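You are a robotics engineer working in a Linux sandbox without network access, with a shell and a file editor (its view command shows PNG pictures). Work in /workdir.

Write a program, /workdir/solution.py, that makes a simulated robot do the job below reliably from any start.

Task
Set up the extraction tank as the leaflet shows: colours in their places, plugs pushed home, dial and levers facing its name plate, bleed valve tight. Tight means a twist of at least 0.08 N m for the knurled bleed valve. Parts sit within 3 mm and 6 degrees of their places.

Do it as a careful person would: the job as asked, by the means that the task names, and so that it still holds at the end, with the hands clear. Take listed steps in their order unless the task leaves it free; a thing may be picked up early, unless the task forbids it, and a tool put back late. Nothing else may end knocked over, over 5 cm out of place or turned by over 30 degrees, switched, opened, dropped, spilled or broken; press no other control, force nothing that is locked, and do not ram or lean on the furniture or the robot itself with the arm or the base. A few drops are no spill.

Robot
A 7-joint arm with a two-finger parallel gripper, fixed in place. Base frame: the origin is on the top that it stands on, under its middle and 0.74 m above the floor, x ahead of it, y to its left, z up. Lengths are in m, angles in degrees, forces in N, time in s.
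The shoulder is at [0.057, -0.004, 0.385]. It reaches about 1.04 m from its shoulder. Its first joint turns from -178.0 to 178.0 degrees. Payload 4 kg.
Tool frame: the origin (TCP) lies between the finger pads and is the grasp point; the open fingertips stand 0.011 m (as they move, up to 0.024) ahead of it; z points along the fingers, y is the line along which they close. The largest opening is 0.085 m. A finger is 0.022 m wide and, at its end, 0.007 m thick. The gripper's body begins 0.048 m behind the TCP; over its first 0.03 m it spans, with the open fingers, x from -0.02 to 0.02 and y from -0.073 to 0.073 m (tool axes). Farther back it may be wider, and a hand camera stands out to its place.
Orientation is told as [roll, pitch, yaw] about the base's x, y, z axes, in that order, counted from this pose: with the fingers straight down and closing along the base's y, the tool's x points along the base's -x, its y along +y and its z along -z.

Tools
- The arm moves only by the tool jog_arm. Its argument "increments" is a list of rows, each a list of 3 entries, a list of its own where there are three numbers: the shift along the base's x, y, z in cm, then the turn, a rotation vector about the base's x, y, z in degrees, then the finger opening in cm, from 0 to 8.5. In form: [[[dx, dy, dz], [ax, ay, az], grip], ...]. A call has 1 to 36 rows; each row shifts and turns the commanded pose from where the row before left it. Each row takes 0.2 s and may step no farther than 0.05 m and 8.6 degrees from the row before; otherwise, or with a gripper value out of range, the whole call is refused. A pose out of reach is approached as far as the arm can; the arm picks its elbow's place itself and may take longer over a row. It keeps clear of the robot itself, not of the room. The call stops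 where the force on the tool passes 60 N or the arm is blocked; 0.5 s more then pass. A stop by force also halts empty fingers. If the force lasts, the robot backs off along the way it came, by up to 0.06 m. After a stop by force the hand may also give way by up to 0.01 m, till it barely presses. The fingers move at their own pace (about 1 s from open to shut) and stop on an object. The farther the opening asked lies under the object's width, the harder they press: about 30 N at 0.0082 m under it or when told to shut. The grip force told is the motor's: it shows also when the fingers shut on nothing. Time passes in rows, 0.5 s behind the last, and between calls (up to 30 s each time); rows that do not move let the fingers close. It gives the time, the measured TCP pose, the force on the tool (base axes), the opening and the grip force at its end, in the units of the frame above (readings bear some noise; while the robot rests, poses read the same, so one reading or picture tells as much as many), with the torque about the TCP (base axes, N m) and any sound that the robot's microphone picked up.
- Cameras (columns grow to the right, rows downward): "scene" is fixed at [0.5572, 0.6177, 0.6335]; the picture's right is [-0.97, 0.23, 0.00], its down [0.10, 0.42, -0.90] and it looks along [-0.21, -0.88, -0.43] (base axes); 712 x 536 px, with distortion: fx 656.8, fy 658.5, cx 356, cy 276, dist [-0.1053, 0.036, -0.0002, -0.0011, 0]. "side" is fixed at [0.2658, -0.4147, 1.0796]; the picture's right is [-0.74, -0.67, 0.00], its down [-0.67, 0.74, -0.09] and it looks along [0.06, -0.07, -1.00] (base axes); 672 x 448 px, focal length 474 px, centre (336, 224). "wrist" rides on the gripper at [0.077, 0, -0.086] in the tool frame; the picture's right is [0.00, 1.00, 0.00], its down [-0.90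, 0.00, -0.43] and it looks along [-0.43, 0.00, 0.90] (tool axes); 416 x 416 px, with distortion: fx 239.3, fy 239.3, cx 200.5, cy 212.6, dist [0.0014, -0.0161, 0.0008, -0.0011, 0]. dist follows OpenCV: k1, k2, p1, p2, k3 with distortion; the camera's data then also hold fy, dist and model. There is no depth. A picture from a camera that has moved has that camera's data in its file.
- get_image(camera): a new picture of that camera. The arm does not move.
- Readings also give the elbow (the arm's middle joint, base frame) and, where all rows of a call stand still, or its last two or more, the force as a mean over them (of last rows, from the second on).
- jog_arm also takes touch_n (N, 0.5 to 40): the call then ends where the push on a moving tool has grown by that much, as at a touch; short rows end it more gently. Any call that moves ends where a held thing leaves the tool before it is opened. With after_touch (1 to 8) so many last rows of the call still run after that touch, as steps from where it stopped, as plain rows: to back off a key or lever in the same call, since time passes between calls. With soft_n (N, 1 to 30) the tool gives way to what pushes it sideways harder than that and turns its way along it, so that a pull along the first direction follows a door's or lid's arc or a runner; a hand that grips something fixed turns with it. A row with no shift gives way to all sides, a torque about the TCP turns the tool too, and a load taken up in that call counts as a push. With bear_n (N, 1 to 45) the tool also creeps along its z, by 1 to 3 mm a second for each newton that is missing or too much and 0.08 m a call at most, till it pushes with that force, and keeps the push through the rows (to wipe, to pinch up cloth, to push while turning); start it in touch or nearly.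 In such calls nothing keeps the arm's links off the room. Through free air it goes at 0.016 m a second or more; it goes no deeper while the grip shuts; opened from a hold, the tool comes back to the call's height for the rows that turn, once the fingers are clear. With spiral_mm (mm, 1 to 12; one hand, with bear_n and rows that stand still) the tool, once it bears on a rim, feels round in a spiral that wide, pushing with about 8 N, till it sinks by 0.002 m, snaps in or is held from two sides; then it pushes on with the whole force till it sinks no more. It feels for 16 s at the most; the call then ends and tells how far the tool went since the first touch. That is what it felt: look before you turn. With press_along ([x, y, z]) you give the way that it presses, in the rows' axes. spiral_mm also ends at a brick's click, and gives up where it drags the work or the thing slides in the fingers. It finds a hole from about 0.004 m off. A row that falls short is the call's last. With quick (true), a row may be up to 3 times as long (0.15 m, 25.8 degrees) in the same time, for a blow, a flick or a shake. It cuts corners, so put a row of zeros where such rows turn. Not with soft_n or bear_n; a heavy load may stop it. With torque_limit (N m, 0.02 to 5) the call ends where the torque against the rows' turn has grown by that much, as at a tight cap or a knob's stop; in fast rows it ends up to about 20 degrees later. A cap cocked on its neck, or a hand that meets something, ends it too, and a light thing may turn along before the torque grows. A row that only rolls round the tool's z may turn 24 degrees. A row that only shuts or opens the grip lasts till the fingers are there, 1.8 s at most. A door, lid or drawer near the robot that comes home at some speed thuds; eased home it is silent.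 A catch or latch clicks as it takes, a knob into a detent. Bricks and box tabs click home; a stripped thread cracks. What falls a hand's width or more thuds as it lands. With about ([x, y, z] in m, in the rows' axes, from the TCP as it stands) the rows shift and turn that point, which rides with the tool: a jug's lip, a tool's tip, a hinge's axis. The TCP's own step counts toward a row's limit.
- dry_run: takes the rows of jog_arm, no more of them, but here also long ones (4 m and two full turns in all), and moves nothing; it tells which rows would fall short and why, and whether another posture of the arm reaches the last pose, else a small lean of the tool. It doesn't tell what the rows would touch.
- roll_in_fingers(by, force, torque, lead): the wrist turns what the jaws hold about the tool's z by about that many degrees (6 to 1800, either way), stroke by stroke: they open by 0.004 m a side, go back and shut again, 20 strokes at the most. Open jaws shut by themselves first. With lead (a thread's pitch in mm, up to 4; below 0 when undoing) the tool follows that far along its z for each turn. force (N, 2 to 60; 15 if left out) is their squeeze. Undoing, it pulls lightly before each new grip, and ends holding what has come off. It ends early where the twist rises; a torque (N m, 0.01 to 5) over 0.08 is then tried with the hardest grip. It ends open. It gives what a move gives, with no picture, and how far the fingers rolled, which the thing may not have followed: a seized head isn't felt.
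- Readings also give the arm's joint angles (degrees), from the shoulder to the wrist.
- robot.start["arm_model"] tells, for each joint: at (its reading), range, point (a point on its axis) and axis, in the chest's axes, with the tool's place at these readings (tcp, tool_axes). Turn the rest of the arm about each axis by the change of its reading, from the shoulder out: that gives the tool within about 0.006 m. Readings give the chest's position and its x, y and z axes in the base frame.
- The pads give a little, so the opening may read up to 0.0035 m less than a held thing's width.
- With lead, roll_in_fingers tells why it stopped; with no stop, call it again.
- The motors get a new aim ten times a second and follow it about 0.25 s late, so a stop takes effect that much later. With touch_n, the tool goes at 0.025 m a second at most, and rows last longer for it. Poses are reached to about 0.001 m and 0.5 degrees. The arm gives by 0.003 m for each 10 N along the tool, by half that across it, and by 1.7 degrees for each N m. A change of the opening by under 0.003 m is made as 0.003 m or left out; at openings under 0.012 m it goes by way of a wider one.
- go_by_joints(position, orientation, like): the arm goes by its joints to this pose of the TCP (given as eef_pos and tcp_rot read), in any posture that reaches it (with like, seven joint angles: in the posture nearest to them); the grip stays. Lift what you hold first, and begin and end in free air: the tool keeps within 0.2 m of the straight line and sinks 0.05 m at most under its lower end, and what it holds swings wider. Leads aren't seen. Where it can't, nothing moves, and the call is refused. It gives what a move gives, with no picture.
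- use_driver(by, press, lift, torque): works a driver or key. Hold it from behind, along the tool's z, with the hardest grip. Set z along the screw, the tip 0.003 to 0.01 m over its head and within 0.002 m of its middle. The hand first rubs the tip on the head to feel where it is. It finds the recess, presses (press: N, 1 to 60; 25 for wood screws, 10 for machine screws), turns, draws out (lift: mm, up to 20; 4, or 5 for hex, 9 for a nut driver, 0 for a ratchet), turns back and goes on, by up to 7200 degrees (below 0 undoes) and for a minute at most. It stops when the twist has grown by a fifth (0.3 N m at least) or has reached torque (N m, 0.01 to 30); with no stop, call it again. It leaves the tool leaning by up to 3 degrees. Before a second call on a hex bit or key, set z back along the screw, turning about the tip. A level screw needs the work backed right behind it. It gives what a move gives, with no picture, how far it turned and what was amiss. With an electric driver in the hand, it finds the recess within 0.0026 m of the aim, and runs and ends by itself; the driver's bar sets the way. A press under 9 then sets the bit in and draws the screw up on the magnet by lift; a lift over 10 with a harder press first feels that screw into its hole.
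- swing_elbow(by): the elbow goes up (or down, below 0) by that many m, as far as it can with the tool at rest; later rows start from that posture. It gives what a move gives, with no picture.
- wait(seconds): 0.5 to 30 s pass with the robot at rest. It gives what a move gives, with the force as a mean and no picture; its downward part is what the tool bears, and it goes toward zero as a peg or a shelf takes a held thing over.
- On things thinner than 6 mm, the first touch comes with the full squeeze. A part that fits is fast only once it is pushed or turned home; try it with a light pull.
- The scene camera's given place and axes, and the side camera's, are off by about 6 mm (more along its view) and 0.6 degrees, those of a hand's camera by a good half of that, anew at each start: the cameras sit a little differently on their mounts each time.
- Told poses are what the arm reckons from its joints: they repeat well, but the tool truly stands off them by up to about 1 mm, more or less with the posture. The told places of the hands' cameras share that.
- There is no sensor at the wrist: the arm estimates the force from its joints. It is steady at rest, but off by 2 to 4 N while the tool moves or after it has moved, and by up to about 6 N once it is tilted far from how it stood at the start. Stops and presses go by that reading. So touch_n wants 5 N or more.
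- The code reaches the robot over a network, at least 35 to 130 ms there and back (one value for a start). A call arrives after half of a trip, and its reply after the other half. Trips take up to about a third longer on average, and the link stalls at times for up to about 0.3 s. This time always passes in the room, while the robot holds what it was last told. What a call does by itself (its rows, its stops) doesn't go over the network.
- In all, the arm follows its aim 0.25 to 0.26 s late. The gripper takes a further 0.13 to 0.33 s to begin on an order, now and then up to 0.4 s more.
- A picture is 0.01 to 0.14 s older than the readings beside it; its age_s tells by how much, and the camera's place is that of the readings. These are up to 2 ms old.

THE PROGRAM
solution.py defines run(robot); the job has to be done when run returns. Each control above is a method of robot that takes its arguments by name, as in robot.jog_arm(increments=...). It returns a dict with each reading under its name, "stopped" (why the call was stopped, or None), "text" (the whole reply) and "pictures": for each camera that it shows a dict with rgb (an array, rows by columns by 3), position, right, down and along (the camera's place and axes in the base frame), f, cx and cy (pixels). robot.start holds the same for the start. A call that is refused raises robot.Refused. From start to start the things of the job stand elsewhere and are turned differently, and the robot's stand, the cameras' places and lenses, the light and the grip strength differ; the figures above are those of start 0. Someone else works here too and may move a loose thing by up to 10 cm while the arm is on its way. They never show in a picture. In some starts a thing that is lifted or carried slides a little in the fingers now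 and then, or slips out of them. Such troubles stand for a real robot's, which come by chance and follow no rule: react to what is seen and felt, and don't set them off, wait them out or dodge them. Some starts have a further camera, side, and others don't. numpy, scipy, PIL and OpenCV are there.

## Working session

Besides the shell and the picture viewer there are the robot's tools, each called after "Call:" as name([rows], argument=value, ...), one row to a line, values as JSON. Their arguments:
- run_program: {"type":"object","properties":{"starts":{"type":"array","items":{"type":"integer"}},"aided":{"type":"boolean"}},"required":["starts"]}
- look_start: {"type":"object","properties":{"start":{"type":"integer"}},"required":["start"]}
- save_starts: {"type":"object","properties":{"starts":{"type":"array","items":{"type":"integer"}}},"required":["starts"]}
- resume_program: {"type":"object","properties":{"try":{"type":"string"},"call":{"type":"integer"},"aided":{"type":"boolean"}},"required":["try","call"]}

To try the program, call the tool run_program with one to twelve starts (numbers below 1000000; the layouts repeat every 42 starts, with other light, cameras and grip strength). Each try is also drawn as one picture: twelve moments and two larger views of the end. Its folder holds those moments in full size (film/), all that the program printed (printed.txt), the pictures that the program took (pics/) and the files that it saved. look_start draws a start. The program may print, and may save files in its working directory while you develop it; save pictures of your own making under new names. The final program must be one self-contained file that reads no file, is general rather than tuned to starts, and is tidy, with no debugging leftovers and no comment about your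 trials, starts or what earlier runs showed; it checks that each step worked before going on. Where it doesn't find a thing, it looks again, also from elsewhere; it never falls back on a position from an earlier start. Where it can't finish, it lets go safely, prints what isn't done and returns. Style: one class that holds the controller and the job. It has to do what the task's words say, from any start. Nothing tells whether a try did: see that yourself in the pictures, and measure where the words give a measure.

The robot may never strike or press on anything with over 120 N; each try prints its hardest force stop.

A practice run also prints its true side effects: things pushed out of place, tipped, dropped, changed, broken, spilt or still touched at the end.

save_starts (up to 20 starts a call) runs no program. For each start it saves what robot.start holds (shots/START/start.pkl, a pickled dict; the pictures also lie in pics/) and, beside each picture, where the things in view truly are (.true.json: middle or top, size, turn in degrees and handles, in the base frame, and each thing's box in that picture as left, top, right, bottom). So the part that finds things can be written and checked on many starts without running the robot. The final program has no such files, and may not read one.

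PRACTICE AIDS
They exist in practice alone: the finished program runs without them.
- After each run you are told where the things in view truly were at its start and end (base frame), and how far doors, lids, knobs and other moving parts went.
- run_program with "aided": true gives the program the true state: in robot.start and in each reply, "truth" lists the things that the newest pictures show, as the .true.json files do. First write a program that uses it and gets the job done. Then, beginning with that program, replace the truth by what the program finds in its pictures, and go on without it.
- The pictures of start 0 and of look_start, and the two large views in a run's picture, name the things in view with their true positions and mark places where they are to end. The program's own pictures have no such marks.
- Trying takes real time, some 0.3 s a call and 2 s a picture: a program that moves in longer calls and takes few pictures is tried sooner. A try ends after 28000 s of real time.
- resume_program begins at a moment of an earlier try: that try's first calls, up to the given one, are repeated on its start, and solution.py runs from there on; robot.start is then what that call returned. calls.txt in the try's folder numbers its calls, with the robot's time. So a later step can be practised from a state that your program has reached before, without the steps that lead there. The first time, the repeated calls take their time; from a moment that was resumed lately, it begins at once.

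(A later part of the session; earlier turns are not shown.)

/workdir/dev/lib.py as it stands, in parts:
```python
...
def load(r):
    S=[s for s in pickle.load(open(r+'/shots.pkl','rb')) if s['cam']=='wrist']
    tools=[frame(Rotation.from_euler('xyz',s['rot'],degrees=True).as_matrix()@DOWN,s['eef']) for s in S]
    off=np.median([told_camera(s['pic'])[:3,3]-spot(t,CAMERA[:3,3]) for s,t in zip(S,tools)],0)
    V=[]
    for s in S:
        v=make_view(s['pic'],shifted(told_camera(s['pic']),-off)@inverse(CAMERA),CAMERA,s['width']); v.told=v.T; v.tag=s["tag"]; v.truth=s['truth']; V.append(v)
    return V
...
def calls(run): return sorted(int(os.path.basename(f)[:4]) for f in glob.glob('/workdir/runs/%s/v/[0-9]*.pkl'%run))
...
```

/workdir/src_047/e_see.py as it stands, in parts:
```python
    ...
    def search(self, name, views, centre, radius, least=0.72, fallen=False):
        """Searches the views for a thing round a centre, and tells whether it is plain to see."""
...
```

```bash
cd /workdir; cat > dev/t63.py <<'E'
import glob,os,re,collections,cv2,numpy as np
tiles=[]
for run in sorted(glob.glob('runs/048_*')):
    C=[l.split() for l in open(run+'/calls.txt')]
    P=sorted(int(os.path.basename(f).split('_')[0]) for f in glob.glob(run+'/pics/*wrist.png')); G=[i for i,c in enumerate(C) if c[3]=='get_image']; P=P[-len(G):]
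    s=''.join({'jog_arm':'j','go_by_joints':'g','get_image':'I','roll_in_fingers':'R'}[c[3]] for c in C)
    ims=[cv2.imread(f'{run}/pics/{p:03d}_wrist.png').astype(float).mean(2) for p in P]
    ref=np.median(ims,0); box=lambda a:np.r_[a[275:330,60:100].ravel(),a[275:330,300:345].ravel()]
    dark=box(ref)<np.percentile(box(ref),45)
    opened=[np.mean(np.abs(box(a)-box(ref))[dark])<22 for a in ims]
    odd=[]; n=0
    for k in range(len(G)-1):
        seg=s[G[k]+1:G[k+1]]
        if re.search('jjjj',seg) and seg!='jjjj':
            n+=1
            if not re.fullmatch('j{7,}g*j?|j+R+j+g*j?',seg) or s[max(G[k]-5,0):G[k]]=='Ijjjj': odd.append((P[k],seg,P[k+1]))
    print(os.path.basename(run),'releases',n,odd)
E
python dev/t63.py; python - <<'E'
import cv2,glob,numpy as np,json,os
run='runs/048_start33616'; best=[]
for f in sorted(glob.glob(run+'/pics/*wrist.json')):
    c=json.load(open(f)); R=np.array([c['right'],c['down'],c['along']]); l=R@(np.array([.532,-.238,.05])-c['position']); n=int(os.path.basename(f).split('_')[0])
    if l[2]>0 and np.abs(l[:2]/l[2]).max()<.45: best.append((n,f,c['cx']+c['f']*l[0]/l[2],c['cy']+c['f']*l[1]/l[2],l[2]))
print([b[0] for b in best])
pick=[b for b in best if 120<b[0]<300][::2][:9]+best[-3:]; t=[]
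for n,f,u,v,z in pick:
    s=200/(0.11*239/z); im=cv2.warpAffine(cv2.imread(f[:-4]+'png'),np.array([[s,0,200-s*u],[0,s,200-s*v]]),(400,400),flags=cv2.INTER_CUBIC); im=(255*(im/255.)**.7).astype(np.uint8); cv2.putText(im,str(n),(4,18),0,.6,(0,255,255),2); t.append(im)
while len(t)%4: t.append(t[0]*0)
cv2.imwrite('dev/m.png',np.vstack([np.hstack(t[k:k+4]) for k in range(0,len(t),4)]))
E
```

```text
048_start29411 releases 24 [(502, 'jjjjjjjjjjjjjjjjg', 520), (578, 'jjjjjjjjjjjjjjjjjjjg', 599), (701, 'jjjjjg', 708)]
048_start31515 releases 20 [(360, 'jjjjjjjjjjjjjjjg', 378), (550, 'jjjjjjjjjjjjjjjg', 567)]
048_start33616 releases 19 [(46, 'jjggjjjjg', 58), (340, 'jjjjjjjjjjjRRjjjjg', 361), (576, 'jjjjjjjjjjjjjjjjjjg', 597), (629, 'jjjjjjjjjjg', 641), (707, 'jjjjjjjjjjjg', 720)]
048_start35717 releases 24 [(495, 'jjjjjjjjjjjjjjjg', 512), (687, 'jjjjjjjjjjjjjjjg', 704)]
048_start37818 releases 18 [(164, 'jjjjjjjjjjjjjjjg', 182), (397, 'jjjjjjjjjjjjjjjg', 415), (443, 'jjjjjjjjjjjjjjjjg', 461), (616, 'jjjjjjjjjjjjjjjg', 633)]
048_start39919 releases 17 [(431, 'jjjjjjjjjjjjjjjjjjjjjjjg', 456), (484, 'jjjjjjjjjjjjjjjjjjjjjjjg', 510), (519, 'jjjjjg', 526), (555, 'jjjjjjjjjjjjjjjjjjjjjjjg', 581)]
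048_start42020 releases 20 [(506, 'jjjjjjjjjjjg', 519), (612, 'jjjjjjjjjjjjjjjg', 629)]
048_start44121 releases 22 [(190, 'jjjjjjjjjjjg', 204), (560, 'jjjjjjjjjjjjjjjjjjjjg', 582), (636, 'jjjjjjjjjjjjjjjg', 654)]
048_start46222 releases 21 [(414, 'jjjjjjjjjjjjjjjjg', 432)]
048_start48323 releases 21 [(423, 'jjjjjjjjjjjgg', 437), (462, 'jjjjjjjjjjg', 475)]
[0, 3, 8, 27, 29, 32, 86, 89, 100, 102, 122, 125, 135, 137, 158, 161, 171, 174, 226, 229, 238, 242, 264, 266, 275, 277, 294, 297, 332, 335, 340, 363, 431, 434, 448, 452, 473, 476, 489, 492, 541, 568, 571, 576, 597, 599, 621, 624, 629, 641, 643, 663, 666, 678, 681, 702, 707, 720, 723, 725, 728, 731]
```

View /workdir/dev/m.png

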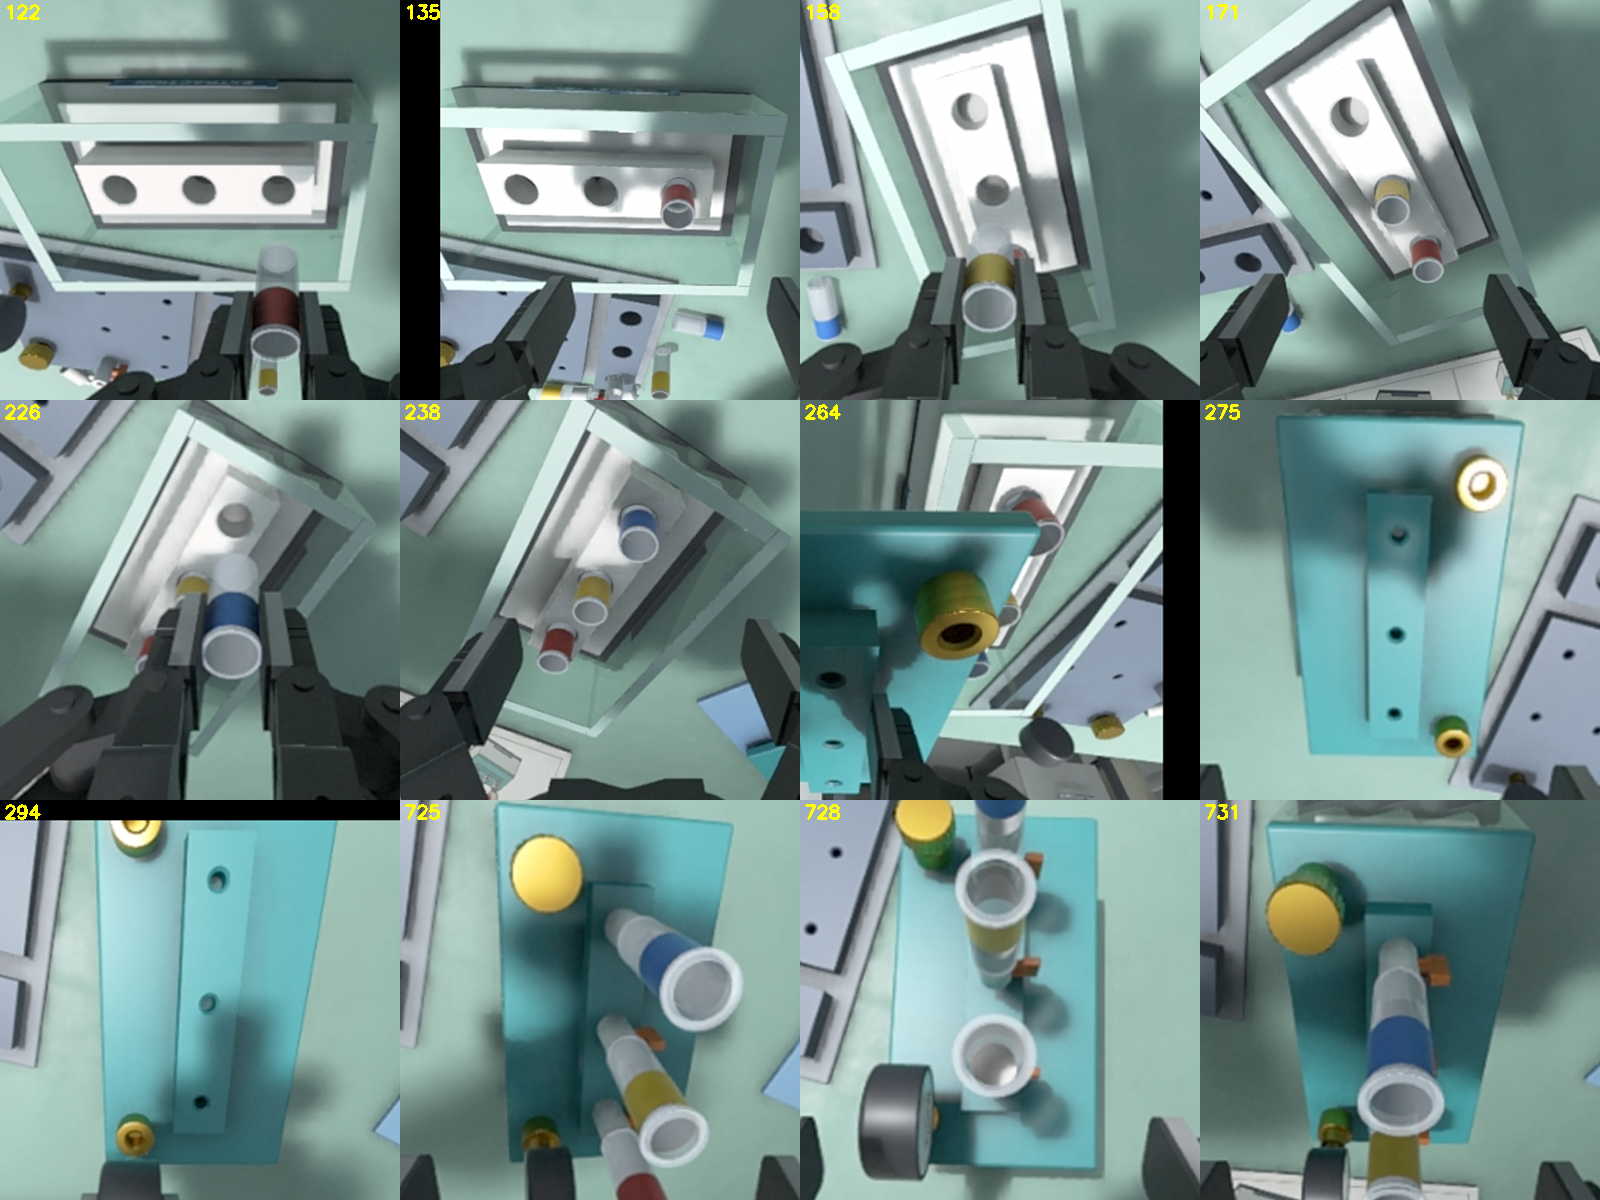

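```bash
cd /workdir; python - <<'E'
import cv2,glob,numpy as np,os
rows=[]
for run,n in (('048_start33616',46),('048_start29411',701),('048_start39919',519)):
    P=sorted(int(os.path.basename(f).split('_')[0]) for f in glob.glob(f'runs/{run}/pics/*wrist.png')); k=P.index(n); t=[]
    for p in (P[k-2],P[k],P[k+1],P[k+2]):
        im=cv2.imread(f'runs/{run}/pics/{p:03d}_wrist.png'); im=(255*(im/255.)**.75).astype(np.uint8); cv2.putText(im,f'{run[9:]}:{p}',(4,18),0,.6,(0,0,255),2); t.append(im)
    rows.append(np.hstack(t))
cv2.imwrite('dev/m.png',np.vstack(rows))
E
md5sum solution.py runs/048_start48323/solution.py; grep -c "^class " solution.py; grep -n "^class \|^import\|^from\|print(" solution.py; grep -n -i "start [0-9]\|trial run\|earlier run\|debug\|truth" solution.py
```

```text
eb4c2520a28939b2cfc05badc64a2350  solution.py
eb4c2520a28939b2cfc05badc64a2350  runs/048_start48323/solution.py
3
7:from contextlib import suppress
8:from functools import lru_cache
9:from types import SimpleNamespace
11:import cv2
12:import numpy as np
13:from scipy.spatial import ConvexHull
14:from scipy.spatial.transform import Rotation
452:def imprint(thing, view, others):
1333:class Stuck(Exception):
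1337:class Slipped(Exception):
1341:class TankJob:
1783:        thing.imprint = imprint(thing, view, self.besides(thing))
2267:        print(f"Not done: {'; '.join(self.faults)}." if self.faults else "The extraction tank is set up.")
```

View /workdir/dev/m.png

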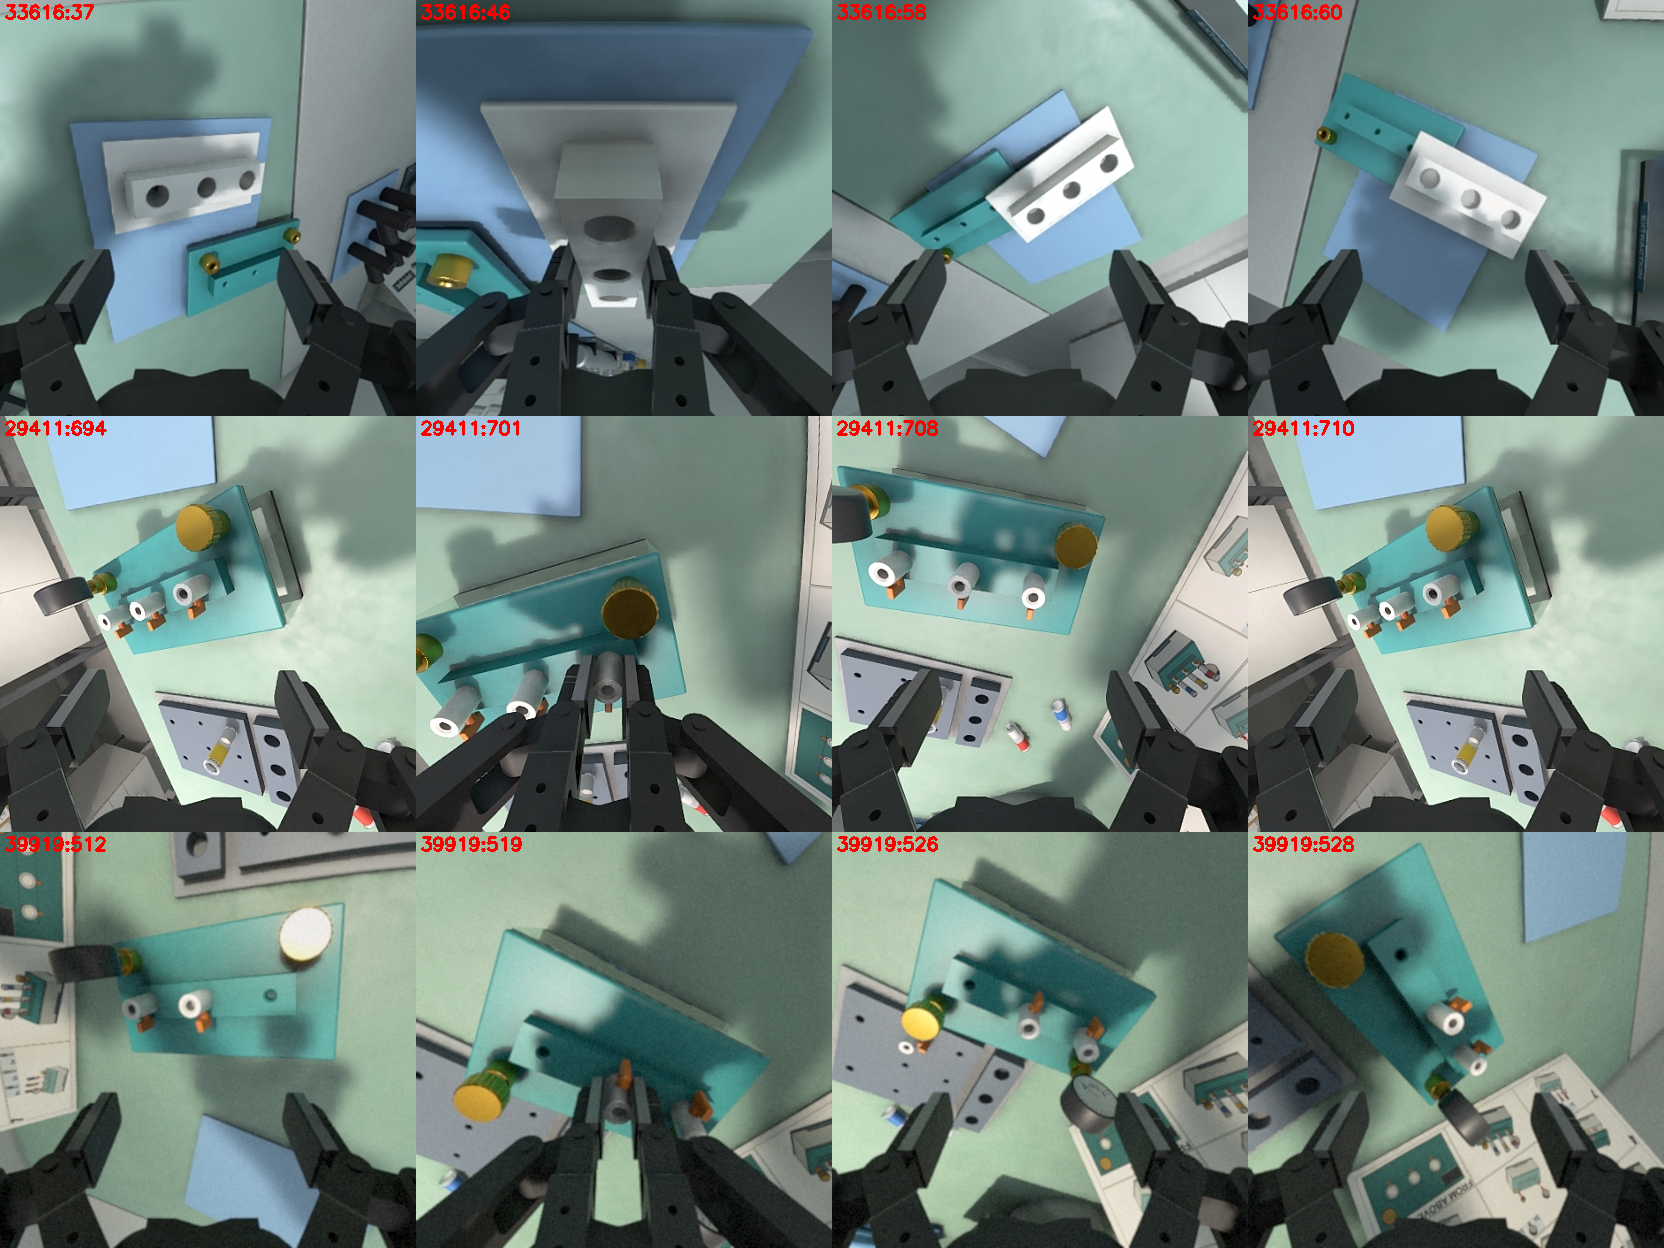

